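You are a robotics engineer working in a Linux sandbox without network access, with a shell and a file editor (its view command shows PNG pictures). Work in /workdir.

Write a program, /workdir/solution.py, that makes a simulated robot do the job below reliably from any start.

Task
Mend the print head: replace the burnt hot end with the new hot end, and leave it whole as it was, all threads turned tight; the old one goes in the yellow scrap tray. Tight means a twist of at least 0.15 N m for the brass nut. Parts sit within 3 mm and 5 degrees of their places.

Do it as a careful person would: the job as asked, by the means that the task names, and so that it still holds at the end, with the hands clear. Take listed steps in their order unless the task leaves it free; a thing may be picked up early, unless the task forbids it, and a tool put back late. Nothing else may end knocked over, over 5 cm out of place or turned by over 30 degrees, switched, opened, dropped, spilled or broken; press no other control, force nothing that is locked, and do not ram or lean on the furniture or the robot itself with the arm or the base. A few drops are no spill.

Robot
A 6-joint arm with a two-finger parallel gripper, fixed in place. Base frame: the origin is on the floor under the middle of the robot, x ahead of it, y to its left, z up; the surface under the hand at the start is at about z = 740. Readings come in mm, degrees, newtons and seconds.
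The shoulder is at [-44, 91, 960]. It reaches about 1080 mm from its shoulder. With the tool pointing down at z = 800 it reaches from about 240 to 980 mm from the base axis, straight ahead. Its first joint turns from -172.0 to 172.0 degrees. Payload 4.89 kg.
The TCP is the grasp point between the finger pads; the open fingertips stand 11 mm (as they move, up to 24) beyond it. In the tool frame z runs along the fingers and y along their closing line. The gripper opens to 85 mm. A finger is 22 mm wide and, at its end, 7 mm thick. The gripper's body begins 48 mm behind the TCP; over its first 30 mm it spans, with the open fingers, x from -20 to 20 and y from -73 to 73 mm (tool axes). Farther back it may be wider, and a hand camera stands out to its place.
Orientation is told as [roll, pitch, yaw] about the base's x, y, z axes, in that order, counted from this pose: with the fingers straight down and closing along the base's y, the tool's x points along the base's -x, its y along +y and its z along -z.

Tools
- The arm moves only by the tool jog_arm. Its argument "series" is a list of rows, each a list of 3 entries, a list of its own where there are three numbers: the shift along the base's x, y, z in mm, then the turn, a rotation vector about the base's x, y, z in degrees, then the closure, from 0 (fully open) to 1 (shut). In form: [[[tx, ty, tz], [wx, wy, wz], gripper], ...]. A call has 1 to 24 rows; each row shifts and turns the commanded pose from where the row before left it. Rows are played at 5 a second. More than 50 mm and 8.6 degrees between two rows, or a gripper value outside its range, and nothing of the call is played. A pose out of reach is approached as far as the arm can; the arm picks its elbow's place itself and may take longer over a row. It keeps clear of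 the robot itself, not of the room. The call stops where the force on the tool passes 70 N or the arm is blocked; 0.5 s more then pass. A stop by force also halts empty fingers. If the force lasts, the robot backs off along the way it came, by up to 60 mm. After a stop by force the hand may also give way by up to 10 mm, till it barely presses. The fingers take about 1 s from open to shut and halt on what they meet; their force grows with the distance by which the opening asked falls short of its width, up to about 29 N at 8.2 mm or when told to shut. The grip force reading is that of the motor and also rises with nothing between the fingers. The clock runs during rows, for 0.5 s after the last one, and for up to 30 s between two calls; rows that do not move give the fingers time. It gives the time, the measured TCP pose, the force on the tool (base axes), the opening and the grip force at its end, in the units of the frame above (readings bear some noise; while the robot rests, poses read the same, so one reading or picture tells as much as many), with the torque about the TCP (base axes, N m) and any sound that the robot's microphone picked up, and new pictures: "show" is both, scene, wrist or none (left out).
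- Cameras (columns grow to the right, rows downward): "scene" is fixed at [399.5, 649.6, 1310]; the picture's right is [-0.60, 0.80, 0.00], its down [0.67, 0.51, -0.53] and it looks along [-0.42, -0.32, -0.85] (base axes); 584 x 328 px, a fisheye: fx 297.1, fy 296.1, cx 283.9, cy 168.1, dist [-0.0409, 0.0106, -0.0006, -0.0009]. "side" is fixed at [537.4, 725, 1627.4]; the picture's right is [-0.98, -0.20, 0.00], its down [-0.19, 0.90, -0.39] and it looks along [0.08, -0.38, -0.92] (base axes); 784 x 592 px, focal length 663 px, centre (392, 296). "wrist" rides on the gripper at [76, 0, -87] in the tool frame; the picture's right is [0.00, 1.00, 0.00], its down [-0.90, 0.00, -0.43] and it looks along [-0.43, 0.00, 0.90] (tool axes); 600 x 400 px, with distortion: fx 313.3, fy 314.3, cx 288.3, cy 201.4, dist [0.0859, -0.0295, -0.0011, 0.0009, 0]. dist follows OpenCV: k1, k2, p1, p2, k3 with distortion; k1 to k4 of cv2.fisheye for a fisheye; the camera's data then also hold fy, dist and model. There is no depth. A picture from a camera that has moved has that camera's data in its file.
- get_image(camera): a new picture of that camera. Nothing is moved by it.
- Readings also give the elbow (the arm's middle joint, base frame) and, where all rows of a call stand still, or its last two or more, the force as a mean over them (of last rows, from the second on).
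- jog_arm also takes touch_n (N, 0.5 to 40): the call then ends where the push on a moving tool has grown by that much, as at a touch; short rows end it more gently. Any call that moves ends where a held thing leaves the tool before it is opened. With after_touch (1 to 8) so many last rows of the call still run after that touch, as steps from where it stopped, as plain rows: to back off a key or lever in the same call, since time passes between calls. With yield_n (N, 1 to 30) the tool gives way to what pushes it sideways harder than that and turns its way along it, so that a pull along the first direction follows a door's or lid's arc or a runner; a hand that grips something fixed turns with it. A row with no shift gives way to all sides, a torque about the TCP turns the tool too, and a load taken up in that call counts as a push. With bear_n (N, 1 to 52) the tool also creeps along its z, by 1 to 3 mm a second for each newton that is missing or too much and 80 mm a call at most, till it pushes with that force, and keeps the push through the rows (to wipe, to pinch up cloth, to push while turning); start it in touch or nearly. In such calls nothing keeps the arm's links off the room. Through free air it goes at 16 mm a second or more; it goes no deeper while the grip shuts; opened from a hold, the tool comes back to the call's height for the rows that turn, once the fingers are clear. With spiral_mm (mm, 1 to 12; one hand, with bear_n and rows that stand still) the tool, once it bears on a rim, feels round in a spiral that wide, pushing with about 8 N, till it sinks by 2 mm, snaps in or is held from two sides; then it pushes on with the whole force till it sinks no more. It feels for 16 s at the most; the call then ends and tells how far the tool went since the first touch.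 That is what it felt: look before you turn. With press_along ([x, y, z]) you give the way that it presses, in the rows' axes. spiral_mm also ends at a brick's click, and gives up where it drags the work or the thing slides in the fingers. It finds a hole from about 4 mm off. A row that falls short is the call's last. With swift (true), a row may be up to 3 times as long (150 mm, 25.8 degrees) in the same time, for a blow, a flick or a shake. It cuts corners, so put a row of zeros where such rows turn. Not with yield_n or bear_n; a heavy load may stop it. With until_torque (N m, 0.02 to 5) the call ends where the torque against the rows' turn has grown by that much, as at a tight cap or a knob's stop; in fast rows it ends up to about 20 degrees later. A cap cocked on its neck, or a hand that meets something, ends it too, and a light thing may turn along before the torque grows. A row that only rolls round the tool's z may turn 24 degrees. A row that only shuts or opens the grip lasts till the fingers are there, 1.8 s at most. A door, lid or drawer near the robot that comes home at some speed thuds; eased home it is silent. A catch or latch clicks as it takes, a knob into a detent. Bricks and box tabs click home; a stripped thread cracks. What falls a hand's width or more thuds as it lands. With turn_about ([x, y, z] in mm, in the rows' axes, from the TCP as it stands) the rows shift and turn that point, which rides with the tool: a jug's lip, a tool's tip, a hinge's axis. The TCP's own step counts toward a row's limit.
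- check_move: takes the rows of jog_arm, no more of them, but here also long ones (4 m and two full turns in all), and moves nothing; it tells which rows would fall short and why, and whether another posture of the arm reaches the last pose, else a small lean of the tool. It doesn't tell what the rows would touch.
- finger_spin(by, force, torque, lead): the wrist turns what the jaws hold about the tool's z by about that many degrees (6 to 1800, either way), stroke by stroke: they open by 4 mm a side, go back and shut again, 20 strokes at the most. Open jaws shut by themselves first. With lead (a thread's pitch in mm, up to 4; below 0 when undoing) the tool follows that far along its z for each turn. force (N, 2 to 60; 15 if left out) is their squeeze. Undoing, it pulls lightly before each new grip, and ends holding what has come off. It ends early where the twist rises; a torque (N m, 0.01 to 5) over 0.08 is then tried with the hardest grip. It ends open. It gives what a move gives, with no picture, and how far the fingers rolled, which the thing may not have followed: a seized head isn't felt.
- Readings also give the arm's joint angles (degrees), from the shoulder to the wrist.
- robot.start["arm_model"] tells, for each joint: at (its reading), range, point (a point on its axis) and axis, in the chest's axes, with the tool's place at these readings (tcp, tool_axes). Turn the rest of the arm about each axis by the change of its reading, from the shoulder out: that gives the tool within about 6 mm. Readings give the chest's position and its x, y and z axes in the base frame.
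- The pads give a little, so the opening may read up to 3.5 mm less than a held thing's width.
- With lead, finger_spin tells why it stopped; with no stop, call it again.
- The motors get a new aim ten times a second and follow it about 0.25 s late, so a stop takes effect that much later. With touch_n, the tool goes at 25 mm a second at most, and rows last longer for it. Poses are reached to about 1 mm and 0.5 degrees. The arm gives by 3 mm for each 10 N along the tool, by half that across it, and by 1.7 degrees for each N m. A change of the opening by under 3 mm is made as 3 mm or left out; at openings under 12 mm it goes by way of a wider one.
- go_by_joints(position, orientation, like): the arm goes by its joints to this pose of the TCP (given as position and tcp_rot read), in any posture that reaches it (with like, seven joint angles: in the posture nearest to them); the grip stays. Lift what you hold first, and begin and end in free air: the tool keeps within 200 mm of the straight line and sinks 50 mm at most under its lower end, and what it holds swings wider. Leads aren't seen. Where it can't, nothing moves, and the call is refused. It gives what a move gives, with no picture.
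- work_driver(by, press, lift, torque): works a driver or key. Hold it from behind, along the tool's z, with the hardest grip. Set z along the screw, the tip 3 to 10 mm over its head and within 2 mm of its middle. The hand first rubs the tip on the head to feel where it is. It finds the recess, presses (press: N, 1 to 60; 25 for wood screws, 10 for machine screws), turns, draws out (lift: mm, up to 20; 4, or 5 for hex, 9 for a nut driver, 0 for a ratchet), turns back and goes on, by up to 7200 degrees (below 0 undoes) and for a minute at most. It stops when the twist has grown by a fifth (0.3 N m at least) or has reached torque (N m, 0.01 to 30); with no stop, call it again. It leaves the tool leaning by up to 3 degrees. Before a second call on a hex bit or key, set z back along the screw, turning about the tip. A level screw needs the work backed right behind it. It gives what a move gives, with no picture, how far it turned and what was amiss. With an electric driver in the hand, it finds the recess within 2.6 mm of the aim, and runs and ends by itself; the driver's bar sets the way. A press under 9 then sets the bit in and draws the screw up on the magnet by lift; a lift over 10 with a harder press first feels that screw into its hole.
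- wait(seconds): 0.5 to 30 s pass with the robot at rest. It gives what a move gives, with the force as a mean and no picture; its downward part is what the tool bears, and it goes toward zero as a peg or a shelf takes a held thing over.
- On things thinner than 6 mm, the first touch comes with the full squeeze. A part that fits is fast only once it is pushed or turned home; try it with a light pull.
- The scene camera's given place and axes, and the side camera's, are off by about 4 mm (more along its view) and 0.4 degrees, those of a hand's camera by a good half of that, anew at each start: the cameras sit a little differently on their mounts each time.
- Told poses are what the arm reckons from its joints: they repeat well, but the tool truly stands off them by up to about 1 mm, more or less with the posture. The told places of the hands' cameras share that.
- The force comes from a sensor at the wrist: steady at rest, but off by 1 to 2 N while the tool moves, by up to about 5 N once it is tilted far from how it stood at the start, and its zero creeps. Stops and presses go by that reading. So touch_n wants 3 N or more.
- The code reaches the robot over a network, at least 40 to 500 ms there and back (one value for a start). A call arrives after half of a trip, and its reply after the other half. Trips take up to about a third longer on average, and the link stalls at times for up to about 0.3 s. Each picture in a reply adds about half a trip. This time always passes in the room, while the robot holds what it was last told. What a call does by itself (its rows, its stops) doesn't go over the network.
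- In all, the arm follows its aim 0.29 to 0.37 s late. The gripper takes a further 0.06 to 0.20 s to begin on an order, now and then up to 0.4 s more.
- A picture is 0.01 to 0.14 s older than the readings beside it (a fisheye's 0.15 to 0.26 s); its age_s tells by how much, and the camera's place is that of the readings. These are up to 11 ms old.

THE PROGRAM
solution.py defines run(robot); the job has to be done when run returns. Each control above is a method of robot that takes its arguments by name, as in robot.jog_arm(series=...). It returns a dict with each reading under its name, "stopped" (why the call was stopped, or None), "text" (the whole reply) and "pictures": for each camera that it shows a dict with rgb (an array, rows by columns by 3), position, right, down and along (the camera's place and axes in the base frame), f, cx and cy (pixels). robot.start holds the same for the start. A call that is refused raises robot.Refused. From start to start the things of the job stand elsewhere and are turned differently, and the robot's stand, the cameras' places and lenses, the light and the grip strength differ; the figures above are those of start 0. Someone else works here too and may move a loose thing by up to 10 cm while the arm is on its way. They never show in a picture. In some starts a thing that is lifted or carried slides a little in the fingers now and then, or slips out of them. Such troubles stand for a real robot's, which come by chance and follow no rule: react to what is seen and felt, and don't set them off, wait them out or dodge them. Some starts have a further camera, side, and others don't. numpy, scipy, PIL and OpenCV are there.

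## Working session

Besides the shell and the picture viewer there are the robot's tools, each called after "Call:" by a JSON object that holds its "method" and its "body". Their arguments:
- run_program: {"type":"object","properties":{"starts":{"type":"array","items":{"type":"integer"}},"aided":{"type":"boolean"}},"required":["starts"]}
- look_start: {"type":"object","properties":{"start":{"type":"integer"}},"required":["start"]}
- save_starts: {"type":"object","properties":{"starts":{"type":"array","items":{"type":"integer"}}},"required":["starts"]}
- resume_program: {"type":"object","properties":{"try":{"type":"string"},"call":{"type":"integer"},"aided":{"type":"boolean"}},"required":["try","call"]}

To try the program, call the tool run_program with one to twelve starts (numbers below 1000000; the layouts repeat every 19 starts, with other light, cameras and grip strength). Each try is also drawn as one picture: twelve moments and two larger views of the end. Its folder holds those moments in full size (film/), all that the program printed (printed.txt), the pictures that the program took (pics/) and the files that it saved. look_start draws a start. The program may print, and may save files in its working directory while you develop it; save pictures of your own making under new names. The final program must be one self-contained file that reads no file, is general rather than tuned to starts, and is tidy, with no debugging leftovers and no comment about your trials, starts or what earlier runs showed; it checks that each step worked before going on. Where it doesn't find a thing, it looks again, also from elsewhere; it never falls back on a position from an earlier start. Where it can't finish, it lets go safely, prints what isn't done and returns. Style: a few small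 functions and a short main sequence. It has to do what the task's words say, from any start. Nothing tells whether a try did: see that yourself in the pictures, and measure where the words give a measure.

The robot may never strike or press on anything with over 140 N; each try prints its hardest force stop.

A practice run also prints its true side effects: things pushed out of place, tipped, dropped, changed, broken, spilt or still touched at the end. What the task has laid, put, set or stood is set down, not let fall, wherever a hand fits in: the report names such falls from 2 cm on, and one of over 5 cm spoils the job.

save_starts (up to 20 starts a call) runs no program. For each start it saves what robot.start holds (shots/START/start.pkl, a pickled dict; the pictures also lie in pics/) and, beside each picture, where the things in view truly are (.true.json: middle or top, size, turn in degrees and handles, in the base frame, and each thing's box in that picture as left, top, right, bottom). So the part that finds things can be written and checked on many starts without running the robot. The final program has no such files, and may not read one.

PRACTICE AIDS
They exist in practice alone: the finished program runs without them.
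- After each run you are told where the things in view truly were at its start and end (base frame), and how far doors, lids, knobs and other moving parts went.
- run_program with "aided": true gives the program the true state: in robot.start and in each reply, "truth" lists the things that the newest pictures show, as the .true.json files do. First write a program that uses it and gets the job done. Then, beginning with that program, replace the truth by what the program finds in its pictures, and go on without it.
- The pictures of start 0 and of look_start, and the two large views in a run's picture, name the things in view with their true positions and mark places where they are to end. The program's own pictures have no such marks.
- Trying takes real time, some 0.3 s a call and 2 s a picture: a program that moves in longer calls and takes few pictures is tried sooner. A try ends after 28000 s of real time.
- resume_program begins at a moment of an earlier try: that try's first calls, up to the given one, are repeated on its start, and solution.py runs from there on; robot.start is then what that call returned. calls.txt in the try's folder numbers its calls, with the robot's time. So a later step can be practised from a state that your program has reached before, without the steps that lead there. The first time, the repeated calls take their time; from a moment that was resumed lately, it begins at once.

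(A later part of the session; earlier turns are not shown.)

Call:
{"method": "run_program", "body": {"starts": [50,51,52,53,54,55,56,106,1003,2024,31337,77777]}}

```text
start 50: the program ran to its end; ended at 654 s after 170 calls; force stops 0; side effects: none; picture: runs/026_start50/film.png
truly, at the start (base frame, mm): spare print head middle [543.0, 443.0, 780.0], turned 103.0 degrees; new hot end middle [697.0, 321.0, 755.0], turned 135.0 degrees; fan shroud middle [555.0, 446.0, 795.0], turned 103.0 degrees; brass nut middle [545.0, 488.0, 819.0], turned 103.0 degrees; burnt hot end middle [558.0, 447.0, 787.0], turned 103.0 degrees; yellow scrap tray top [417.0, 589.0, 744.0], turned 135.0 degrees; leaflet middle [364.0, 301.0, 873.0], turned 138.0 degrees; yellow scrap tray middle [417.0, 589.0, 752.0], turned 135.0 degrees
truly, at the end (base frame, mm): spare print head middle [543.0, 443.0, 780.0], turned 103.0 degrees; new hot end middle [558.0, 447.0, 787.0], turned 104.0 degrees; fan shroud middle [555.0, 446.0, 795.0], turned 103.0 degrees; brass nut middle [545.0, 488.0, 819.0], turned -64.0 degrees; burnt hot end middle [416.0, 589.0, 755.0], turned 149.0 degrees; yellow scrap tray top [417.0, 589.0, 744.0], turned 135.0 degrees; yellow scrap tray middle [417.0, 589.0, 752.0], turned 135.0 degrees; leaflet middle [364.0, 301.0, 873.0], turned 138.0 degrees; spares tray middle [703.0, 326.0, 746.0], turned 135.0 degrees

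start 51: the program ran to its end; ended at 1195 s after 294 calls; force stops 0; side effects: none; picture: runs/026_start51/film.png
truly, at the start (base frame, mm): spare print head middle [532.0, 368.0, 780.0], turned 105.0 degrees; new hot end middle [699.0, 271.0, 755.0], turned 143.0 degrees; fan shroud middle [543.0, 371.0, 795.0], turned 105.0 degrees; brass nut middle [532.0, 412.0, 819.0], turned 105.0 degrees; burnt hot end middle [547.0, 372.0, 787.0], turned 105.0 degrees; yellow scrap tray top [446.0, 558.0, 744.0], turned 120.0 degrees; yellow t-shirt middle [231.0, 729.0, 771.0], its own corners (two of the hem, then the upper outer ends) [[188.0, 725.0, 742.0], [236.0, 758.0, 741.0], [269.0, 812.0, 741.0], [223.0, 669.0, 741.0]], the middle of its top edge [282.0, 757.0, 762.0], 20% lying open; yellow scrap tray middle [446.0, 558.0, 752.0], turned 120.0 degrees
truly, at the end (base frame, mm): spare print head middle [531.0, 368.0, 780.0], turned 106.0 degrees; new hot end middle [547.0, 373.0, 787.0], turned 106.0 degrees; fan shroud middle [543.0, 371.0, 795.0], turned 106.0 degrees; brass nut middle [531.0, 413.0, 819.0], turned 28.0 degrees; burnt hot end middle [446.0, 567.0, 755.0], turned 144.0 degrees; yellow scrap tray top [446.0, 568.0, 744.0], turned 116.0 degrees; yellow scrap tray middle [446.0, 568.0, 752.0], turned 116.0 degrees; spares tray middle [703.0, 278.0, 746.0], turned 143.0 degrees; leaflet middle [376.0, 172.0, 873.0], turned 137.0 degrees

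start 52: the program ran to its end; ended at 724 s after 212 calls; force stops 0; side effects: none; picture: runs/026_start52/film.png
truly, at the start (base frame, mm): spare print head middle [560.0, 420.0, 780.0], turned 118.0 degrees; new hot end middle [740.0, 287.0, 755.0], turned 153.0 degrees; fan shroud middle [571.0, 426.0, 795.0], turned 118.0 degrees; brass nut middle [551.0, 464.0, 819.0], turned 118.0 degrees; burnt hot end middle [574.0, 428.0, 787.0], turned 118.0 degrees; yellow scrap tray top [448.0, 564.0, 744.0], turned 153.0 degrees; leaflet middle [396.0, 255.0, 873.0], turned 136.0 degrees; spares tray middle [744.0, 294.0, 746.0], turned 153.0 degrees
truly, at the end (base frame, mm): spare print head middle [560.0, 420.0, 780.0], turned 118.0 degrees; new hot end middle [574.0, 428.0, 787.0], turned 118.0 degrees; fan shroud middle [571.0, 426.0, 795.0], turned 117.0 degrees; brass nut middle [551.0, 464.0, 819.0], turned -60.0 degrees; burnt hot end middle [448.0, 563.0, 755.0], turned 146.0 degrees; yellow scrap tray top [448.0, 564.0, 744.0], turned 153.0 degrees; yellow scrap tray middle [448.0, 564.0, 752.0], turned 153.0 degrees; leaflet middle [396.0, 255.0, 873.0], turned 136.0 degrees; spares tray middle [744.0, 294.0, 746.0], turned 153.0 degrees

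start 53: the program ran to its end; ended at 731 s after 205 calls; force stops 0; side effects: none; picture: runs/026_start53/film.png
truly, at the start (base frame, mm): spare print head middle [605.0, 565.0, 780.0], turned 129.0 degrees; new hot end middle [771.0, 439.0, 755.0], turned 157.0 degrees; fan shroud middle [614.0, 573.0, 795.0], turned 129.0 degrees; brass nut middle [587.0, 606.0, 819.0], turned 129.0 degrees; burnt hot end middle [617.0, 575.0, 787.0], turned 129.0 degrees; yellow scrap tray top [479.0, 693.0, 744.0], turned 139.0 degrees; leaflet middle [401.0, 411.0, 873.0], turned 130.0 degrees
truly, at the end (base frame, mm): spare print head middle [605.0, 565.0, 780.0], turned 129.0 degrees; new hot end middle [617.0, 576.0, 787.0], turned 130.0 degrees; fan shroud middle [614.0, 573.0, 795.0], turned 128.0 degrees; brass nut middle [587.0, 606.0, 819.0], turned -74.0 degrees; burnt hot end middle [479.0, 694.0, 755.0], turned 149.0 degrees; yellow scrap tray top [479.0, 693.0, 744.0], turned 139.0 degrees; yellow scrap tray middle [479.0, 693.0, 752.0], turned 139.0 degrees; leaflet middle [401.0, 411.0, 873.0], turned 130.0 degrees; spares tray middle [774.0, 447.0, 746.0], turned 157.0 degrees

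start 54: the program ran to its end; ended at 589 s after 139 calls; force stops 0; side effects: none; picture: runs/026_start54/film.png
truly, at the start (base frame, mm): spare print head middle [509.0, 469.0, 780.0], turned 147.0 degrees; new hot end middle [666.0, 380.0, 755.0], turned 135.0 degrees; fan shroud middle [516.0, 479.0, 795.0], turned 147.0 degrees; brass nut middle [480.0, 502.0, 819.0], turned 147.0 degrees; burnt hot end middle [518.0, 482.0, 787.0], turned 147.0 degrees; yellow scrap tray top [400.0, 633.0, 744.0], turned 152.0 degrees; leaflet middle [332.0, 324.0, 873.0], turned 133.0 degrees; yellow scrap tray middle [400.0, 633.0, 752.0], turned 152.0 degrees
truly, at the end (base frame, mm): spare print head middle [509.0, 469.0, 780.0], turned 147.0 degrees; new hot end middle [518.0, 482.0, 787.0], turned 147.0 degrees; fan shroud middle [516.0, 480.0, 795.0], turned 148.0 degrees; brass nut middle [480.0, 502.0, 819.0], turned 151.0 degrees; burnt hot end middle [400.0, 633.0, 755.0], turned 152.0 degrees; yellow scrap tray top [400.0, 633.0, 744.0], turned 152.0 degrees; yellow scrap tray middle [400.0, 633.0, 752.0], turned 152.0 degrees; leaflet middle [332.0, 324.0, 873.0], turned 133.0 degrees; spares tray middle [671.0, 385.0, 746.0], turned 135.0 degrees

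start 55: the program ran to its end; ended at 639 s after 161 calls; force stops 0; side effects: none; picture: runs/026_start55/film.png
truly, at the start (base frame, mm): spare print head middle [610.0, 428.0, 780.0], turned 149.0 degrees; new hot end middle [782.0, 332.0, 755.0], turned 141.0 degrees; fan shroud middle [616.0, 438.0, 795.0], turned 149.0 degrees; brass nut middle [579.0, 460.0, 819.0], turned 149.0 degrees; burnt hot end middle [618.0, 442.0, 787.0], turned 149.0 degrees; yellow scrap tray top [489.0, 603.0, 744.0], turned 145.0 degrees; leaflet middle [461.0, 269.0, 873.0], turned 141.0 degrees; yellow scrap tray middle [489.0, 603.0, 752.0], turned 145.0 degrees
truly, at the end (base frame, mm): spare print head middle [610.0, 428.0, 780.0], turned 149.0 degrees; new hot end middle [618.0, 441.0, 787.0], turned 149.0 degrees; fan shroud middle [616.0, 438.0, 795.0], turned 150.0 degrees; brass nut middle [579.0, 460.0, 819.0], turned -54.0 degrees; burnt hot end middle [489.0, 603.0, 755.0], turned 145.0 degrees; yellow scrap tray top [489.0, 603.0, 744.0], turned 145.0 degrees; leaflet middle [461.0, 269.0, 873.0], turned 141.0 degrees; yellow scrap tray middle [489.0, 603.0, 752.0], turned 145.0 degrees; spares tray middle [787.0, 338.0, 746.0], turned 141.0 degrees

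start 56: the program ran to its end; ended at 659 s after 169 calls; force stops 0; side effects: none; picture: runs/026_start56/film.png
truly, at the start (base frame, mm): spare print head middle [607.0, 509.0, 780.0], turned 160.0 degrees; new hot end middle [650.0, 290.0, 755.0], turned 144.0 degrees; fan shroud middle [611.0, 520.0, 795.0], turned 160.0 degrees; brass nut middle [571.0, 535.0, 819.0], turned 160.0 degrees; burnt hot end middle [613.0, 524.0, 787.0], turned 160.0 degrees; yellow scrap tray top [401.0, 574.0, 744.0], turned 140.0 degrees; yellow scrap tray middle [401.0, 574.0, 752.0], turned 140.0 degrees; leaflet middle [363.0, 237.0, 873.0], turned 133.0 degrees; yellow t-shirt middle [195.0, 764.0, 771.0], its own corners (two of the hem, then the upper outer ends) [[152.0, 760.0, 742.0], [201.0, 794.0, 741.0], [234.0, 848.0, 741.0], [188.0, 704.0, 741.0]], the middle of its top edge [246.0, 792.0, 762.0], 20% lying open; spares tray middle [655.0, 297.0, 746.0], turned 144.0 degrees
truly, at the end (base frame, mm): spare print head middle [607.0, 509.0, 780.0], turned 161.0 degrees; new hot end middle [613.0, 524.0, 787.0], turned 160.0 degrees; fan shroud middle [611.0, 521.0, 795.0], turned 161.0 degrees; brass nut middle [570.0, 534.0, 819.0], turned -57.0 degrees; burnt hot end middle [400.0, 573.0, 755.0], turned 150.0 degrees; yellow scrap tray top [401.0, 574.0, 744.0], turned 140.0 degrees; yellow scrap tray middle [401.0, 574.0, 752.0], turned 140.0 degrees; spares tray middle [655.0, 297.0, 746.0], turned 144.0 degrees; leaflet middle [363.0, 237.0, 873.0], turned 133.0 degrees

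start 106: the program ran to its end; ended at 554 s after 157 calls; force stops 0; side effects: none; picture: runs/026_start106/film.png
truly, at the start (base frame, mm): spare print head middle [692.0, 630.0, 780.0], turned 136.0 degrees; new hot end middle [722.0, 421.0, 755.0], turned 142.0 degrees; fan shroud middle [701.0, 639.0, 795.0], turned 136.0 degrees; brass nut middle [670.0, 669.0, 819.0], turned 136.0 degrees; burnt hot end middle [703.0, 642.0, 787.0], turned 136.0 degrees; yellow scrap tray top [491.0, 724.0, 744.0], turned 122.0 degrees; leaflet middle [417.0, 372.0, 873.0], turned 139.0 degrees
truly, at the end (base frame, mm): spare print head middle [692.0, 630.0, 780.0], turned 136.0 degrees; new hot end middle [704.0, 642.0, 787.0], turned 135.0 degrees; fan shroud middle [802.0, 502.0, 758.0], turned 46.0 degrees; brass nut middle [576.0, 517.0, 747.0], turned -146.0 degrees; burnt hot end middle [490.0, 724.0, 755.0], turned 149.0 degrees; yellow scrap tray top [491.0, 724.0, 744.0], turned 122.0 degrees; spares tray middle [727.0, 428.0, 746.0], turned 142.0 degrees; leaflet middle [417.0, 372.0, 873.0], turned 139.0 degrees; yellow scrap tray middle [491.0, 724.0, 752.0], turned 122.0 degrees
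The print head is not mended: the fan shroud lies where the fingers cannot get at it

start 1003: the program ran to its end; ended at 743 s after 194 calls; force stops 0; side effects: none; picture: runs/026_start1003/film.png
truly, at the start (base frame, mm): spare print head middle [604.0, 565.0, 780.0], turned 129.0 degrees; new hot end middle [771.0, 440.0, 755.0], turned 157.0 degrees; fan shroud middle [614.0, 573.0, 795.0], turned 129.0 degrees; brass nut middle [587.0, 606.0, 819.0], turned 129.0 degrees; burnt hot end middle [617.0, 575.0, 787.0], turned 129.0 degrees; yellow scrap tray top [479.0, 693.0, 744.0], turned 139.0 degrees; leaflet middle [401.0, 411.0, 873.0], turned 130.0 degrees
truly, at the end (base frame, mm): spare print head middle [604.0, 565.0, 780.0], turned 129.0 degrees; new hot end middle [616.0, 576.0, 787.0], turned 129.0 degrees; fan shroud middle [613.0, 573.0, 795.0], turned 129.0 degrees; brass nut middle [586.0, 606.0, 819.0], turned -84.0 degrees; burnt hot end middle [479.0, 693.0, 755.0], turned 149.0 degrees; yellow scrap tray top [479.0, 693.0, 744.0], turned 139.0 degrees; yellow scrap tray middle [479.0, 693.0, 752.0], turned 139.0 degrees; leaflet middle [401.0, 411.0, 873.0], turned 130.0 degrees; spares tray middle [774.0, 447.0, 746.0], turned 157.0 degrees

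start 2024: the program ran to its end; ended at 675 s after 185 calls; force stops 0; side effects: none; picture: runs/026_start2024/film.png
truly, at the start (base frame, mm): spare print head middle [651.0, 415.0, 780.0], turned 166.0 degrees; new hot end middle [788.0, 271.0, 755.0], turned 125.0 degrees; fan shroud middle [654.0, 426.0, 795.0], turned 166.0 degrees; brass nut middle [612.0, 437.0, 819.0], turned 166.0 degrees; burnt hot end middle [654.0, 430.0, 787.0], turned 166.0 degrees; yellow scrap tray top [498.0, 547.0, 744.0], turned 170.0 degrees; yellow t-shirt middle [302.0, 729.0, 771.0], its own corners (two of the hem, then the upper outer ends) [[258.0, 725.0, 742.0], [307.0, 758.0, 741.0], [340.0, 812.0, 741.0], [294.0, 669.0, 741.0]], the middle of its top edge [352.0, 757.0, 762.0], 20% lying open; leaflet middle [471.0, 198.0, 873.0], turned 137.0 degrees
truly, at the end (base frame, mm): spare print head middle [650.0, 415.0, 780.0], turned 166.0 degrees; new hot end middle [654.0, 430.0, 787.0], turned 166.0 degrees; fan shroud middle [654.0, 426.0, 795.0], turned 166.0 degrees; brass nut middle [612.0, 437.0, 819.0], turned -37.0 degrees; burnt hot end middle [498.0, 546.0, 755.0], turned 141.0 degrees; yellow scrap tray top [498.0, 547.0, 744.0], turned 170.0 degrees; yellow scrap tray middle [498.0, 547.0, 752.0], turned 170.0 degrees; leaflet middle [471.0, 198.0, 873.0], turned 137.0 degrees; spares tray middle [794.0, 276.0, 746.0], turned 125.0 degrees

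start 31337: the program ran to its end; ended at 608 s after 147 calls; force stops 0; side effects: none; picture: runs/026_start31337/film.png
truly, at the start (base frame, mm): spare print head middle [636.0, 499.0, 780.0], turned 134.0 degrees; new hot end middle [747.0, 307.0, 755.0], turned 137.0 degrees; fan shroud middle [644.0, 508.0, 795.0], turned 134.0 degrees; brass nut middle [615.0, 539.0, 819.0], turned 134.0 degrees; burnt hot end middle [647.0, 510.0, 787.0], turned 134.0 degrees; yellow scrap tray top [473.0, 588.0, 744.0], turned 154.0 degrees; yellow t-shirt middle [266.0, 764.0, 771.0], its own corners (two of the hem, then the upper outer ends) [[223.0, 760.0, 742.0], [272.0, 794.0, 741.0], [305.0, 848.0, 741.0], [259.0, 704.0, 741.0]], the middle of its top edge [317.0, 792.0, 762.0], 20% lying open; yellow scrap tray middle [473.0, 588.0, 752.0], turned 154.0 degrees
truly, at the end (base frame, mm): spare print head middle [636.0, 499.0, 780.0], turned 134.0 degrees; new hot end middle [647.0, 511.0, 787.0], turned 134.0 degrees; fan shroud middle [645.0, 508.0, 795.0], turned 134.0 degrees; brass nut middle [614.0, 539.0, 819.0], turned -68.0 degrees; burnt hot end middle [473.0, 587.0, 755.0], turned 146.0 degrees; yellow scrap tray top [473.0, 588.0, 744.0], turned 154.0 degrees; yellow scrap tray middle [473.0, 588.0, 752.0], turned 154.0 degrees; spares tray middle [752.0, 313.0, 746.0], turned 137.0 degrees; leaflet middle [407.0, 210.0, 873.0], turned 135.0 degrees

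start 77777: the program ran to its end; ended at 1245 s after 365 calls; force stops 0; side effects: none; picture: runs/026_start77777/film.png
truly, at the start (base frame, mm): spare print head middle [651.0, 415.0, 780.0], turned 166.0 degrees; new hot end middle [788.0, 271.0, 755.0], turned 125.0 degrees; fan shroud middle [654.0, 426.0, 795.0], turned 166.0 degrees; brass nut middle [612.0, 437.0, 819.0], turned 166.0 degrees; burnt hot end middle [654.0, 430.0, 787.0], turned 166.0 degrees; yellow scrap tray top [498.0, 547.0, 744.0], turned 170.0 degrees; leaflet middle [471.0, 198.0, 873.0], turned 137.0 degrees; spares tray middle [794.0, 276.0, 746.0], turned 125.0 degrees
truly, at the end (base frame, mm): spare print head middle [651.0, 415.0, 780.0], turned 165.0 degrees; new hot end middle [655.0, 430.0, 787.0], turned 165.0 degrees; fan shroud middle [654.0, 427.0, 795.0], turned 166.0 degrees; brass nut middle [612.0, 437.0, 819.0], turned 44.0 degrees; burnt hot end middle [498.0, 547.0, 755.0], turned 141.0 degrees; yellow scrap tray top [498.0, 547.0, 744.0], turned 170.0 degrees; yellow scrap tray middle [498.0, 547.0, 752.0], turned 170.0 degrees; leaflet middle [471.0, 198.0, 873.0], turned 137.0 degrees; spares tray middle [794.0, 276.0, 746.0], turned 125.0 degrees
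```

```bash
cd /workdir; ls runs | tail -15; ls runs/026_start106; cat runs/026_start106/printed.txt; wc -l runs/026_start106/calls.txt; tail -40 runs/026_start106/calls.txt | cut -c1-220
```

```text
025_start47
025_start48
025_start49
026_start1003
026_start106
026_start2024
026_start31337
026_start50
026_start51
026_start52
026_start53
026_start54
026_start55
026_start56
026_start77777
calls.txt
film
film.png
pics
printed.txt
solution.py
The print head is not mended: the fan shroud lies where the fingers cannot get at it
157 runs/026_start106/calls.txt
118 437.4 s get_image
119 443.3 s jog_arm
120 443.5 s get_image
121 447.5 s jog_arm
122 447.7 s get_image
123 451.6 s jog_arm
124 451.9 s get_image
125 455.8 s jog_arm
126 456.1 s get_image
127 464.6 s jog_arm
128 466.3 s jog_arm
129 466.5 s get_image
130 467.7 s jog_arm
131 468.8 s jog_arm
132 469.8 s jog_arm
133 473.4 s jog_arm
134 473.7 s get_image
135 474.9 s jog_arm
136 477.1 s jog_arm
137 479.0 s jog_arm
138 484.8 s jog_arm
139 485.8 s jog_arm
140 486.1 s get_image
141 489.7 s jog_arm
142 491.7 s jog_arm
143 493.3 s jog_arm
144 494.6 s jog_arm
145 496.4 s jog_arm
146 499.4 s jog_arm
147 502.2 s jog_arm
148 502.4 s get_image
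149 508.9 s jog_arm
150 509.1 s get_image
151 513.1 s jog_arm
152 513.4 s get_image
153 517.3 s jog_arm
154 517.5 s get_image
155 521.5 s jog_arm
156 521.8 s get_image
157 553.7 s jog_arm
```

```bash
cd /workdir; cat dev/src/e_job.py
```

```text
# ---------------------------------------------------------------- gripping and setting down

TRIES = 12
GAP = 14.0          # how much wider than a part the fingers open
HOVER = 40.0
MOST_TILT = 58.0
SQUEEZES = ((0, GAP, 2), (50, 8, 1), (130, 5, -1))   # cost, opening to spare and room for the fingers
IN_HAND = np.array([3, 0.5, 3, 1, 5, 1])   # how far a held part may be off, in the tool's axes


def best_side(part, grasp, width, now_up):
    """The cost and the direction of the best side to have up when a part in this grasp is set down."""
    ups = np.array(part.upright + part.halfway + [now_up])
    rank = np.repeat([0, 1, 2], [len(part.upright), len(part.halfway), 1])
    tilt, lean = slant(-grasp[:3, 2], ups), np.abs(90 - slant(grasp[:3, 1], ups))
    hand = np.vstack([fingers(width + GAP).corners, HAND[::4]])
    drop = (part.shape.corners @ ups.T).min(0) - (apply(grasp, hand) @ ups.T).min(0)
    unfit = (tilt > MOST_TILT) | (lean > 25) | (drop > 6)
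    cost = 1e3 * unfit + 200 * rank + 0.5 * tilt + lean + 5 * np.maximum(drop, 0)
    return cost.min(), ups[cost.argmin()]


def grasps(part):
    """The ways to pinch a part as it lies: their cost, the tool's pose in its frame and its width there."""
    up = part.place[2, :3]
    for (point, line, width), side, angle in product(part.holds, (1, -1), range(0, 360, 5)):
        frame = pose(point) @ aligning(Y, side * line) @ pose(pitch=angle)
        tilt, lean = slant(-frame[:3, 2], up), abs(90 - slant(line, up))
        for depth, shift in product((10, 6, 3), (0, 8, -8)) if tilt < MOST_TILT and lean < 25 else ():
            grasp = frame @ pose((shift, 0, depth - tip_length(width)))
            off_centre = abs(shift) + np.linalg.norm(point - part.shape.centre)
            cost = best_side(part, grasp, width, up)[0] + 0.6 * tilt + lean + off_centre - 4 * depth
            yield cost + np.random.uniform(0, 10), grasp, width


def choose_grasp(bench, part):
    """The best grasp that has room, with the part's width in it, the fingers' opening and a pose to start from."""
    scene, relief = bench.scene(part), bench.relief(margin=CELL)
    options = sorted(product(grasps(part), SQUEEZES), key=lambda option: option[0][0] + option[1][0])
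    for (_, grasp, width), (_, spare, margin) in options:
        tool = part.place @ grasp
        if (headroom(relief, apply(tool, HAND)) > 2
                and all(clearance(apply(tool, finger_points(opening)[::every]), scene, bench.table).min() > margin
                        for every in (20, 1) for opening in (width + spare, width))
                and part.shape.distance(apply(grasp, finger_points(width + 3))).min() > 0
                and bench.clear(tool, width, relief, -np.inf)):
            for back in range(20, 90, 10):
                if bench.clear(tool @ pose((0, 0, -back)), width + spare, relief, 3):
                    return grasp, width, width + spare, tool @ pose((0, 0, -back))
    raise Failure(f"the {part.name} lies where the fingers cannot get at it")


def levelled(bench, part, place, relief):
    """The upright pose next to place, if a part that lies so can be taken in its grip for fitting."""
    place = part.facing(place, bearing(place) - heading(part.grip) if part is bench.nut else heading(place))
    level = pose(apply(place, part.shape.centre), heading(place)) @ pose(-part.shape.centre)
    if angle_between(place, level) < 12 and bench.clear(level @ part.grip, part.width + GAP, relief, 0.5):
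        return level
    return None


def ready(bench, part):
    """Whether the part lies so that the fingers can take it in its grip for fitting."""
    if part.on_head is not None or part is bench.old:
        return part.on_head is not None
    level = levelled(bench, part, part.place, bench.relief(part, CELL))
    if level is not None:
        part.place = level
    return level is not None


def reach_around(bench, part):
    """Bring the open fingers round a part that lies ready; tells whether it is still there."""
    arm, watched = bench.arm, part if part.on_head is None else bench.head

    def seen_at():
        if bench.track(watched, bench.look()):
            bench.scene()
            return part.place @ part.grip

    bench.scene()
    bench.travel(raised(part.place @ part.grip, HOVER))
    arm.set_width(part.width + GAP)
    target = seen_at()
    if target is None or not arm.settle(raised(target, HOVER)) or arm.feel(target) > 1.5:
        return False
    closer = seen_at()
    return closer is not None and gap(closer, target) < 2.5 and arm.settle(closer)


def holding(bench):
    """Whether the part is still between the fingers; if it is not, it counts as lost."""
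    if bench.held and abs(bench.arm.width - bench.held_width) > 3.5:
        let_go(bench).lost = True
    return bench.held is not None


def take_hold(bench, part, width):
    """Close the fingers on a part and lift it a little; tells whether it came along."""
    arm = bench.arm
    arm.set_width(0)
    bench.held, bench.in_hand, bench.held_width, part.on_head = part, inverse(arm.tool) @ part.place, width, None
    lifted = raised(arm.tool, 8)
    away = lifted @ pose((0, 0, -7 - slant(-lifted[:3, 2]) / 2))
    if holding(bench) and not arm.follow([lifted, away], 4, touch_n=7):
        let_go(bench).lost = True
    return holding(bench)


def let_go(bench):
    """Open the fingers and draw them back; returns the part."""
    arm, part = bench.arm, bench.held
    bench.scene()
    arm.set_width(bench.held_width + GAP)
    bench.held = None
    arm.move(arm.tool @ pose((0, 0, -30)), step=10)
    return part


def grab(bench, part):
    """Pick a part up, by its grip for fitting if it lies ready for that; tells whether it is in the hand."""
    arm = bench.arm
    if part.lost:
        bench.locate(part)
    bench.makeshift = not ready(bench, part)
    if not bench.makeshift:
        if reach_around(bench, part):
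            if part is bench.nut and part.on_head is not None:
                unscrew(bench)
            return take_hold(bench, part, part.width)
    else:
        grasp, width, opening, start = choose_grasp(bench, part)
        arm.set_width(opening)
        bench.travel(start)
        if arm.settle(start) and arm.feel(part.place @ grasp) < 3:
            return take_hold(bench, part, width)
    part.lost = True
    return False


def gripped_for_fitting(bench):
    off = bench.in_hand @ bench.held.grip
    return not bench.makeshift and np.linalg.norm(off[:3, 3]) < 5 and angle_between(off, np.eye(4)) < 10


def roomy_poses(bench, spots, tool, width, liked=lambda target, relief: True):
    """The tool's poses over the spots, turned this way and that, at which it has room; the liked ones first."""
    relief, turns = bench.relief(bench.held, 2 * CELL), sorted(range(-165, 181, 15), key=abs)
    targets = [spot @ pose(yaw=bearing(spot) + turn) @ tool for spot in spots for turn in turns]
    for target in chain((target for target in targets if liked(target, relief)), targets):
        if bench.clear(target, width, relief, -8):
            yield target
    raise Failure("there is no room for the hand on the table")


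def set_down(bench, spots):
    """Lower the held part onto one of the spots, the best way up that its grasp allows; tells whether that worked."""
    arm, part, width = bench.arm, bench.held, bench.held_width + GAP
    usual, grasp = gripped_for_fitting(bench), inverse(bench.in_hand)
    up = best_side(part, grasp, bench.held_width, (arm.tool @ bench.in_hand)[2, :3])[1]
    rest = aligning(up, Z) @ pose(-part.shape.centre)
    rest = pose((0, 0, -apply(rest, part.shape.corners)[:, 2].min()), -heading(rest @ part.grip)) @ rest

    def easy_to_take_again(tool, relief):
        place = tool @ bench.in_hand
        if slant(up, part.upright).min() < 1:
            return part is bench.old or levelled(bench, part, place, relief) is not None
        middle = apply(place, part.shape.centre)
        return bench.clear(pose(middle, 180) @ pose(-middle) @ tool, width, relief, -8)

    for target in islice(roomy_poses(bench, spots, rest @ grasp, width, easy_to_take_again), 0, None, 10):
        bench.travel(target)
        if not holding(bench) or arm.feel(raised(target, -4), step=2) < 20:
            break
    if not holding(bench):
        return False
    let_go(bench)
    part.place = target @ bench.in_hand
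    if not (usual and bench.track(part, bench.look())):
        bench.locate(part)
    return True


# ---------------------------------------------------------------- the job

TIGHT_TORQUE, PROOF_TORQUE = 0.25, 0.18
TRAY_FLOOR = 4.0
BY_THE_FINS = pose((0, 0, 22.6)) @ DOWN   # the grip for a fitted hot end whose block is too far off
THREAD_START = 6.0   # how far over its seat the nut meets the thread


def feel_table(bench):
    """Measure the table's height with the fingertips."""
    arm, tips_down = bench.arm, next(roomy_poses(bench, bench.free_spots(), raised(DOWN, tip_length(25)), 25))
    bench.travel(raised(tips_down, 30))
    arm.set_width(25)
    if arm.feel(raised(tips_down, -20), step=1.5) < 2:
        raise Failure("the table was not felt")
    bench.table = arm.tool[2, 3] - tip_length(25)
    for base in bench.bases:
        base.place = at_height(base.place, bench.table)
    arm.move(raised(tips_down, 30))
    arm.set_width(FULL_WIDTH)


def calibrate(bench):
    """Find the camera's true place on the hand from three views of the head."""
    head = bench.head
    for _ in range(3):
        views = [bench.look_at(head.place, 125, heading(head.place) + turn) for turn in (-90, 0, 90)]
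        place, support, mount = fit(views, HEAD, head.place, bench.scene(head),
                                    [*LEVEL[:2], 0, *LEVEL[3:], 3, 3, 5, 0.3, 0.3, 0.3], (24, 12, 6, 3, 3))
        if support > 0.55:
            head.place, bench.mount = place, bench.mount @ mount
            return
        bench.find(head)
    raise Failure("the print head could not be measured")


def get_ready(bench):
    bench.find(*bench.bases)
    bench.find_leaflet()
    bench.look_at(bench.head.place, 300, bearing(bench.head.place), 50)
    feel_table(bench)
    calibrate(bench)
    view = bench.look_at(bench.spares.place, 150, bearing(bench.spares.place), 20)
    bench.track(bench.spares, view)
    if not bench.detect(bench.new, view, TRAY_FLOOR + 11.2):
        bench.new.place, bench.new.lost = bench.spares.place, True


def unscrew(bench):
    """Turn the nut, which lies between the fingers, off its stud."""
    arm, nut = bench.arm, bench.nut
    start, left = nut.place @ nut.grip, max(THREAD_START - (nut.on_head - nut.seat)[2, 3], 0)
    for turns in np.arange(2, left + 5, 2):
        if arm.spin(-720):
            break
        arm.settle(raised(start, min(turns, left)))
    nut.place = arm.tool @ inverse(nut.grip)


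def tighten(bench):
    """Turn the nut, which is held on its stud, down; tells whether it withstands the proof twist."""
    arm, nut, tight = bench.arm, bench.nut, False
    for _ in range(6):
        stop = arm.spin(720, torque=TIGHT_TORQUE)
        if stop:
            break
        arm.settle(at_height(bench.head.place @ nut.seat @ nut.grip, arm.tool[2, 3]))
    if "twist" in stop:
        arm.set_width(0)
        arm.jog([(np.zeros(3), -Z)] * 6, until_torque=PROOF_TORQUE)
        tight = "torque" in arm.stop
    return tight


def check_hold(bench, view):
    """Measure how the held part sits in the fingers; it may have slid outwards, but not inwards."""
    part, tilts = bench.held, bench.held is not bench.nut
    for slid in (True, False):
        spread = spread_in(bench.in_hand, IN_HAND * [1, 1, slid, tilts, tilts, tilts])
        place, support, _ = fit([view], part.shape, view.tool @ bench.in_hand, bench.scene(part), spread)
        in_hand = inverse(view.tool) @ place
        if in_hand[2, 3] > bench.in_hand[2, 3] + 0.8:
            break
    if support > 0.35:
        bench.in_hand = in_hand


def insert(bench, seat, lead_in):
    """Carry the held part to the head and lower it into place; tells whether it went in."""
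    arm, head = bench.arm, bench.head
    bench.travel(head.place @ seat @ inverse(bench.in_hand))
    for _ in range(TRIES):
        if not holding(bench):
            return False
        view = bench.look()
        check_hold(bench, view)
        if not bench.track(head, view):
            bench.find(head)
            bench.travel(head.place @ seat @ inverse(bench.in_hand))
            continue
        if not gripped_for_fitting(bench):
            return False
        target = head.place @ seat @ inverse(bench.in_hand)
        if gap(arm.tool, raised(target, lead_in)) < 1.0:
            if arm.feel(raised(target, -1.5), step=1.2) > 6 and holding(bench):
                arm.jog(STILL, bear_n=5, spiral_mm=4)
            if arm.tool[2, 3] - target[2, 3] < 4.5:
                return holding(bench)
            arm.move(raised(arm.tool, 3))
        arm.settle(raised(target, lead_in))
    return False


def seated(bench, part):
    """Whether the part that was just let go is seen to sit in its place on the head."""
    view = bench.look()
    part.place = bench.head.place @ part.seat
    if bench.track(bench.head, view) and bench.track(part, view, np.array([3, 3, 3, 4, 4, 4])):
        bench.note_if_fitted(part)
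    if part.on_head is None:
        bench.locate(part)
    return part.on_head is not None and gap(part.on_head, part.seat) < 2.5


def put_aside(bench, part):
    for _ in range(TRIES):
        if grab(bench, part) and set_down(bench, bench.free_spots()):
            return
    raise Failure(f"the {part.name} could not be put aside")


def check_tray(bench):
    tray = bench.scrap
    if not bench.track(tray, bench.look_at(tray.place, 90, bearing(tray.place), 25)):
        bench.find(tray)


def in_tray(bench, part):
    if part.lost:
        bench.locate(part)
    else:
        check_tray(bench)
    return (np.abs(apply(inverse(bench.scrap.place) @ part.place, part.shape.corners)) < (65, 58, 35)).all()


def scrap(bench, part):
    if not bench.clear(raised(bench.head.place @ part.seat @ part.grip, HOVER), part.width, bench.relief()):
        part.grip, part.width = BY_THE_FINS, 22
    for _ in range(TRIES):
        if grab(bench, part):
            check_tray(bench)
            if holding(bench):
                set_down(bench, [pose(apply(bench.scrap.place, (0, 0, TRAY_FLOOR)))])
        if in_tray(bench, part):
            return
    raise Failure(f"the {part.name} is not in the scrap tray")


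def refit(bench, part, lead_in):
    screwed = part is bench.nut
    for _ in range(TRIES):
        if not grab(bench, part):
            continue
        if gripped_for_fitting(bench) and insert(bench, raised(part.seat, THREAD_START * screwed), lead_in):
            fast = tighten(bench) if screwed else True
            let_go(bench)
            if seated(bench, part) and fast:
                return
        elif holding(bench):
            set_down(bench, bench.free_spots())
    raise Failure(f"the {part.name} is not fitted")


def withdraw(bench):
    """Put down what is still in the hand and take the hand away."""
    arm = bench.arm
    if bench.held:
        arm.feel(at_height(arm.tool, bench.table))
        let_go(bench)
    arm.move(within_reach(at_height(arm.tool, max(arm.tool[2, 3], bench.table + 220))))


def run(robot):
    bench = Bench(robot)
    try:
        get_ready(bench)
        put_aside(bench, bench.nut)
        put_aside(bench, bench.shroud)
        scrap(bench, bench.old)
        refit(bench, bench.new, lead_in=16)
        refit(bench, bench.shroud, lead_in=18)
        refit(bench, bench.nut, lead_in=7)
    except (Failure, robot.Refused) as trouble:
        print("The print head is not mended:", trouble)
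    withdraw(bench)
```

View /workdir/runs/026_start106/film.png

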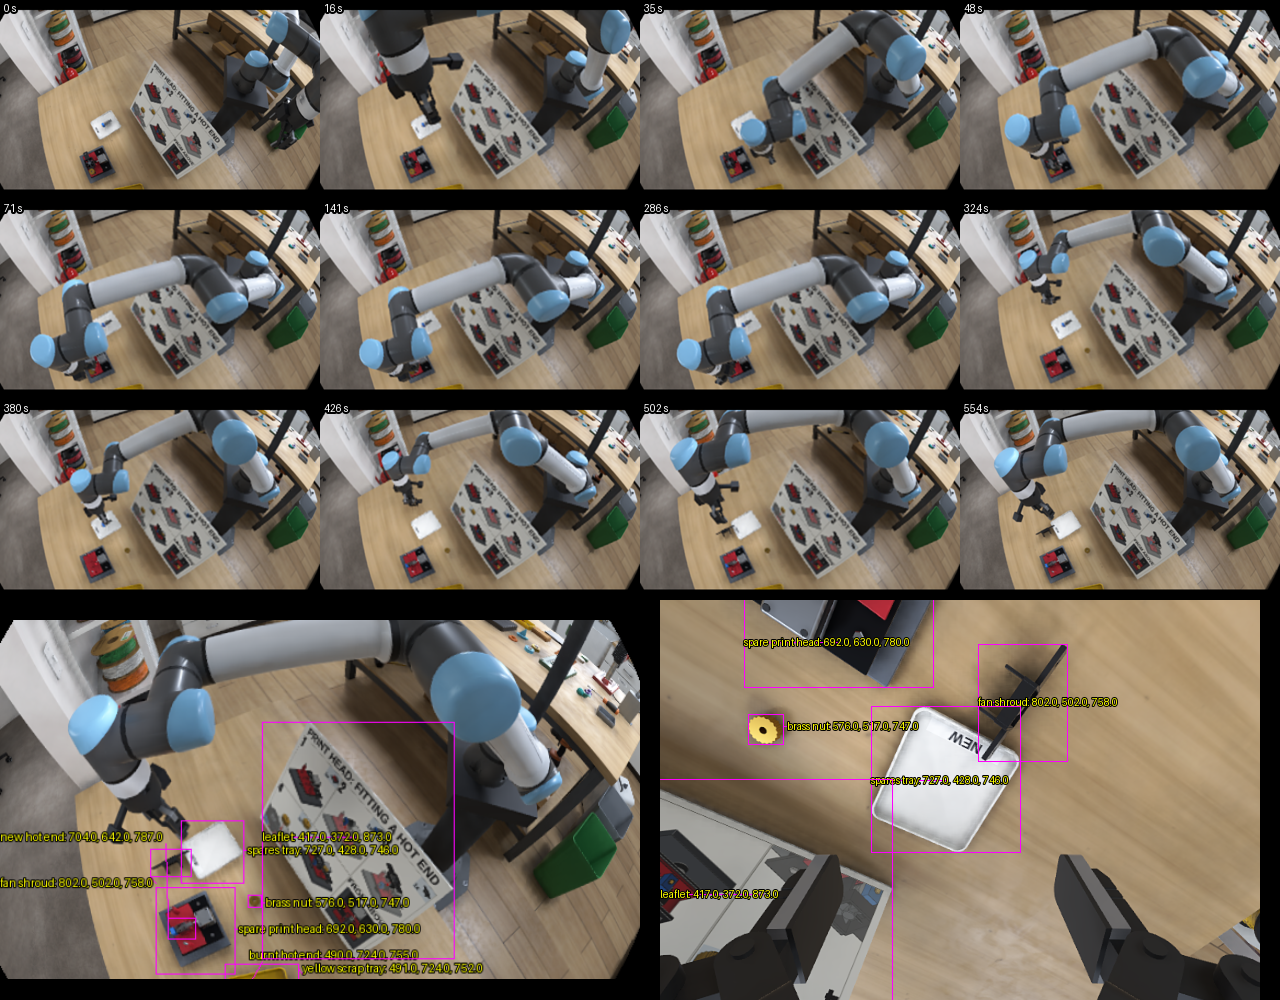

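```bash
cd /workdir; cat dev/src/d_bench.py
```

```text
# ---------------------------------------------------------------- the things on the table

TABLE_GUESS = 740.0
CELL = 2.0
PLAN = grid(np.arange(-200, 1100, CELL), np.arange(-600, 1100, CELL))   # the cells of the height maps
TALLEST = 275.0    # the height taken for what is neither bare table nor a known thing
MARGIN = 10.0      # the room kept round hand and part on their way
SURVEY_BEARINGS = (35, 60, 10, -15, 85, -40)
SURVEY_RADIUS, SURVEY_HEIGHT = 640.0, 410.0
LEVEL = np.array([15, 15, 0, 0, 0, 10])   # how far a thing that lies flat may be off where it is expected
X, Y, Z = np.eye(3)
SPOKES = [np.array(spoke) for spoke in post(0, 0, 1, [0], 24)]


@dataclass(eq=False)
class Thing:
    name: str
    shape: Shape
    period: int                  # the turn about its own z after which it looks the same
    place: np.ndarray = None     # where it was last seen
    lost: bool = False           # whether it may have left that place


@dataclass(eq=False)
class Part(Thing):
    seat: np.ndarray = None      # its pose in the head's frame when it is fitted
    grip: np.ndarray = None      # the tool's pose in its frame for fitting it
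    width: float = 0.0           # its width in that grip
    holds: list = None           # all the ways to pinch it: point, closing line and width
    upright: list = None         # its directions that point up when it is ready for that grip
    halfway: list = None         # and those that point up when it is a quarter turn from that
    on_head: np.ndarray = None   # its pose in the head's frame while it is there

    def facing(self, place, yaw):
        """Of the poses in which the part looks as at place, the one whose heading is nearest to yaw."""
        if self.period == 360 and place[2, 2] < 0:
            place = place @ pose(roll=180)
        return place @ pose(yaw=self.period * round(wrapped(yaw - heading(place)) / self.period))


def parts():
    nut = Part("brass nut", NUT, 6, seat=pose((0, 43.1, 72)), grip=pose((0, 0, 27), 90) @ DOWN, width=25,
               holds=[((0, 0, 7.5), spoke, 25) for spoke in SPOKES[:12]] + [((0, 0, 7), Z, 14)],
               upright=[Z], halfway=SPOKES)
    shroud = Part("fan shroud", SHROUD, 180, seat=pose((0, 0, 39)), grip=pose((0, 0, 45), 90) @ DOWN, width=42,
                  holds=[((0, 0, 26), X, 42), ((0, 0, 10), Y, 42), ((15, 0, 26), Y, 42), ((-15, 0, 26), Y, 42),
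                         ((0, 36, 30), X, 22), ((0, -36, 30), X, 22)], upright=[Z], halfway=[X, -X])
    around = [np.roll(spoke, 1) for spoke in SPOKES]
    fins = [((x, 0, 0), line, width) for line in around[:12] for x, width in ((0, 22), (-25, 16))]
    old = Part("burnt hot end", BURNT, 360, seat=pose((0, 0, 47)), grip=pose((26.5, 0, 16.5)) @ DOWN, width=16,
               holds=fins, upright=around, halfway=[])
    new = Part("new hot end", NEW, 360, seat=pose((0, 0, 47)), grip=pose((0, 0, 19.7)) @ DOWN, width=22,
               holds=fins + [((3.6, 0, 0), X, 60)], upright=[Z, -Z], halfway=[Y, -Y])
    for part in (nut, shroud, old):
        part.on_head = part.seat
    return nut, shroud, old, new


def cells(points):
    """Rows and columns of the height maps under these points."""
    return nearest_cells((points[..., :2] - PLAN[0, 0]) / CELL, PLAN)


def window(centre, reach):
    return tuple(slice(first, last + 1) for first, last in cells(centre[:2] + np.array([[-reach], [reach]])))


def headroom(relief, points):
    return (points[:, 2] - relief[cells(points)]).min()


@lru_cache
def finger_points(width):
    return fingers(round(width)).skin(4)


def hand_points(width):
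    return np.vstack([finger_points(round(width)), HAND])


class Bench:
    """What is known about the things on the table, and the ways to look for them and to get past them."""

    def __init__(self, robot):
        self.arm = Arm(robot)
        self.table, self.mount, self.gains = TABLE_GUESS, np.eye(4), None
        self.bare = np.zeros(PLAN.shape[:2], bool)
        self.head, self.leaflet = Thing("print head", HEAD, 360), Thing("leaflet", LEAFLET, 360)
        self.scrap, self.spares = Thing("scrap tray", SCRAP_TRAY, 180), Thing("spares tray", SPARES_TRAY, 180)
        self.bases = self.head, self.scrap, self.spares
        self.parts = self.nut, self.shroud, self.old, self.new = parts()
        self.held, self.in_hand, self.held_width, self.makeshift = None, None, 0.0, False

    def scene(self, *without):
        """Shapes and poses of the things whose places are known."""
        for part in self.parts:
            if part is self.held:
                part.place = self.arm.tool @ self.in_hand
            elif part.on_head is not None and self.head.place is not None:
                part.place = self.head.place @ part.on_head
        return [(thing.shape, thing.place) for thing in (*self.bases, *self.parts, self.leaflet)
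                if thing.place is not None and not thing.lost and thing not in without]

    def tops(self, *without):
        """A height map of the table and the known things."""
        heights = np.full(self.bare.shape, self.table, np.float32)
        for shape, place in self.scene(*without):
            area = window(apply(place, shape.centre), shape.radius + CELL)
            heights[area] = np.maximum(heights[area], from_above(PLAN[area], [(shape, place)])[0])
        return heights

    def explored(self, tops):
        """The cells that hold bare table, a known thing or something small."""
        return cv2.morphologyEx(np.uint8(self.bare | (tops > self.table + 1)), cv2.MORPH_CLOSE, np.ones((33, 33))) > 0

    def relief(self, without=None, margin=0.0):
        """A height map of all that may be in the way; the rest rises steeply from the edge of what is explored."""
        tops = self.tops(without)
        beyond = cv2.distanceTransform(np.uint8(~self.explored(tops)), cv2.DIST_L2, 5)
        return widened(np.maximum(tops, self.table + TALLEST * np.minimum(beyond / (100 / CELL), 1)), margin / CELL)

    def free_spots(self):
        """Bare, roomy spots on the table near the head, the best first; after a makeshift grasp chance has a say."""
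        tops = self.tops(self.held, self.leaflet)
        explored = self.explored(tops)
        room, inland = (CELL * cv2.distanceTransform(np.uint8(area), cv2.DIST_L2, 5)
                        for area in (explored & (tops < self.table + 1), explored))
        room[np.linalg.norm(PLAN - WAIST, axis=-1) > 850] = 0
        away = np.linalg.norm(PLAN - self.head.place[:2, 3], axis=-1)
        merit = np.minimum(room, 90) + 0.3 * np.minimum(inland, 200) - 0.2 * away
        merit += self.makeshift * PLAN @ np.random.uniform(-0.12, 0.12, 2)
        for _ in range(15):
            best = np.unravel_index(np.where(room > 60, merit, -np.inf).argmax(), room.shape)
            if room[best] > 60:
                yield pose((*PLAN[best], self.table))
                room[window(PLAN[best], 50)] = 0

    def clear(self, tool, width, relief, least=0.0):
        """Whether the arm can take a pose with the hand that far over the relief and its links above it."""
        return (headroom(relief, apply(tool, hand_points(width))) >= least
                and self.arm.reaches(tool) and headroom(relief, self.arm.underside(tool)) > 0)

    def travel(self, target):
        """Go to a pose, or as low over it as keeps wrist, hand and part clear of everything."""
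        relief = np.maximum(self.relief(self.held, MARGIN), self.table + 25) + MARGIN
        body = hand_points(self.arm.width)
        if self.held:
            body = np.vstack([body, apply(self.in_hand, self.held.shape.skin(4))])
        way = self.arm.way(target, 15)
        lowest = np.array([tool[2, 3] - min(0, headroom(relief, apply(tool, body)),
                                            headroom(relief, self.arm.underside(tool, skip=16))) for tool in way])
        order = np.arange(len(way))
        heights = (lowest - 15 * np.abs(order - order[:, None])).max(1)
        self.arm.follow([*map(at_height, way, heights), at_height(target, lowest[-1])], 22)

    def look(self):
        picture = self.arm.robot.get_image(camera="wrist")["pictures"]["wrist"]
        if self.gains is None:
            self.gains = white_balance(picture["rgb"])
        return View(picture, self.arm.tool, self.arm.width, self.mount, self.gains)

    def look_from(self, target):
        """A picture from a pose, or from over it if that is too tight; it adds to what is known to be bare table."""
        relief = self.relief(self.held, MARGIN)
        for lift in range(0, 240, 30):
            station = within_reach(raised(target, lift))
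            if self.clear(station, self.arm.width, relief, MARGIN) or station[2, 3] > self.table + TALLEST + 50:
                break
        if station[2, 3] > self.arm.tool[2, 3] + 5:
            self.travel(within_reach(at_height(self.arm.tool, station[2, 3])))
        self.travel(station)
        view = self.look()
        area = window(view.eye, 1.3 * (view.eye[2] - self.table))
        tones, seen = view.flatten(PLAN[area], self.table)
        woody = seen & (np.abs(tones - TONES[WOOD] + (0.1, 0, 0)) < (0.5, 0.09, 0.16)).all(-1)
        self.bare[area] |= cv2.morphologyEx(np.uint8(woody), cv2.MORPH_OPEN, np.ones((7, 7))) > 0
        return view

    def look_at(self, place, height, yaw, back=0.0):
        """A picture of a place with the tool at this height over the table and this far short of it."""
        return self.look_from(pose((*place[:2, 3], self.table + height), yaw) @ pose((-back, 0, 0)) @ DOWN)

    def overviews(self, place=None):
        """Pictures from high up: of a place from three sides, then of the whole table."""
        for turn in (0, 120, -120) if place is not None else ():
            yield self.look_at(place, 260, bearing(place) + turn, 40)
        for angle in SURVEY_BEARINGS:
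            yield self.look_from(pose(yaw=angle) @ pose((SURVEY_RADIUS, 0, self.table + SURVEY_HEIGHT)) @ DOWN)

    def detect(self, thing, view, height=0.0):
        """Search a whole picture for a thing that lies flat, that high over the table; tells whether it is there."""
        guesses = candidates(view, thing.shape, pose((0, 0, self.table + height)), thing.period)
        place, quality = max((judge([view], thing.shape, guess, self.scene(thing), LEVEL)
                              for score, guess in guesses if score > 0.25), key=itemgetter(1), default=(None, 0))
        if quality > 0.2:
            thing.place = place
        return quality > 0.2

    def track(self, thing, view, spread=LEVEL):
        """Refresh the pose of a thing that should be where it was; tells whether it is."""
        scene = self.scene(thing)
        place, quality = judge([view], thing.shape, thing.place, scene, spread)
        there = gap(place, thing.place) < np.interp(quality, [0.08, 0.1, 0.25, 0.4], [0, 2.5, 3, 8])
        if there:
            thing.place = place
        return there

    def find(self, *wanted):
        """Look for the head or the trays, first where they were last seen."""
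        for view in self.overviews(wanted[0].place):
            wanted = [thing for thing in wanted if not self.detect(thing, view)]
            if not wanted:
                return
        raise Failure(f"the {wanted[0].name} was not found")

    def find_leaflet(self):
        """Find the board that leans between the head and the robot, if there is one, by its foot on the table."""
        outwards = bearing(self.head.place)
        view = self.look_at(self.head.place, SURVEY_HEIGHT, outwards, 200)
        x, y = grid(*[np.arange(-130, 131) * CELL] * 2).transpose(2, 0, 1)
        pattern = (abs(x) < 25) * (abs(y) < 255) * np.where((x < 0) & (abs(y) < 220), -1, 1)
        yaws = outwards + np.arange(-45, 46, 3)
        scores = np.array([correlate(self.bare, pattern, yaw) for yaw in yaws])
        k, row, column = np.unravel_index(scores.argmax(), scores.shape)
        guess = pose((*PLAN[row, column], self.table), yaws[k])
        place, support, _ = fit([view], LEAFLET, guess, self.scene(), 2 * LEVEL, (24, 12, 6, 3))
        self.leaflet.place = place if support > 0.4 else None

    def hints(self, part, view):
        """Spots at which a picture shows something of the part's colours that the known things do not explain."""
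        tops, area = self.tops(part, self.leaflet), window(view.eye, 1.3 * (view.eye[2] - self.table))
        points = np.dstack([PLAN[area], tops[area] + 8])
        clues = Evidence(view, part.shape, self.scene(part), self.table).at(points, part.shape.colours[0])
        clues = gaussian_filter(np.maximum(clues, 0) * self.explored(tops)[area], (5 + part.shape.radius / 5) / CELL)
        for _ in range(2):
            best = np.unravel_index(clues.argmax(), clues.shape)
            if clues[best] > 0.15:
                near = np.linalg.norm(PLAN[area] - PLAN[area][best], axis=-1) < part.shape.radius + 20
                clues[near] = 0
                yield pose((*PLAN[area][best], tops[area][near].max()))

    def locate(self, part):
        """Find a part in whatever way it lies."""
        self.scene()
        part.lost, part.on_head = True, None
        self.arm.move(raised(self.arm.tool, 40))
        self.arm.set_width(FULL_WIDTH)
        for looks, overview in enumerate(self.overviews(part.place)):
            for base in self.bases:
                self.track(base, overview) or self.detect(base, overview)
            for spot in self.hints(part, overview):
                height = spot[2, 3] - self.table + part.shape.radius + 45
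                views = [self.look_at(spot, height, bearing(spot) + turn, 25) for turn in (135, 45, -45, -135)]
                for base, view in product(self.bases, views):
                    self.track(base, view)
                flat, askew = search(views, part.shape, spot, self.scene(part), self.table)
                place, quality = askew if askew[1] > 1.25 * flat[1] else flat
                if quality > max(0.12 - 0.02 * looks, 0.08):
                    part.place, part.lost = part.facing(place, heading(part.place)), False
                    return self.note_if_fitted(part)
        raise Failure(f"the {part.name} was not found")

    def note_if_fitted(self, part):
        """Count a part to the head if it sits in its place; the nut may stand higher on its stud."""
        place = inverse(self.head.place) @ part.facing(part.place, heading(self.head.place))
        seat = raised(part.seat, np.clip(place[2, 3] - part.seat[2, 3], 0, 9) if part is self.nut else 0)
        if gap(place, seat) < 2.5 and angle_between(place, seat) < (12 if part.period != 180 else 4):
            part.on_head = seat
```

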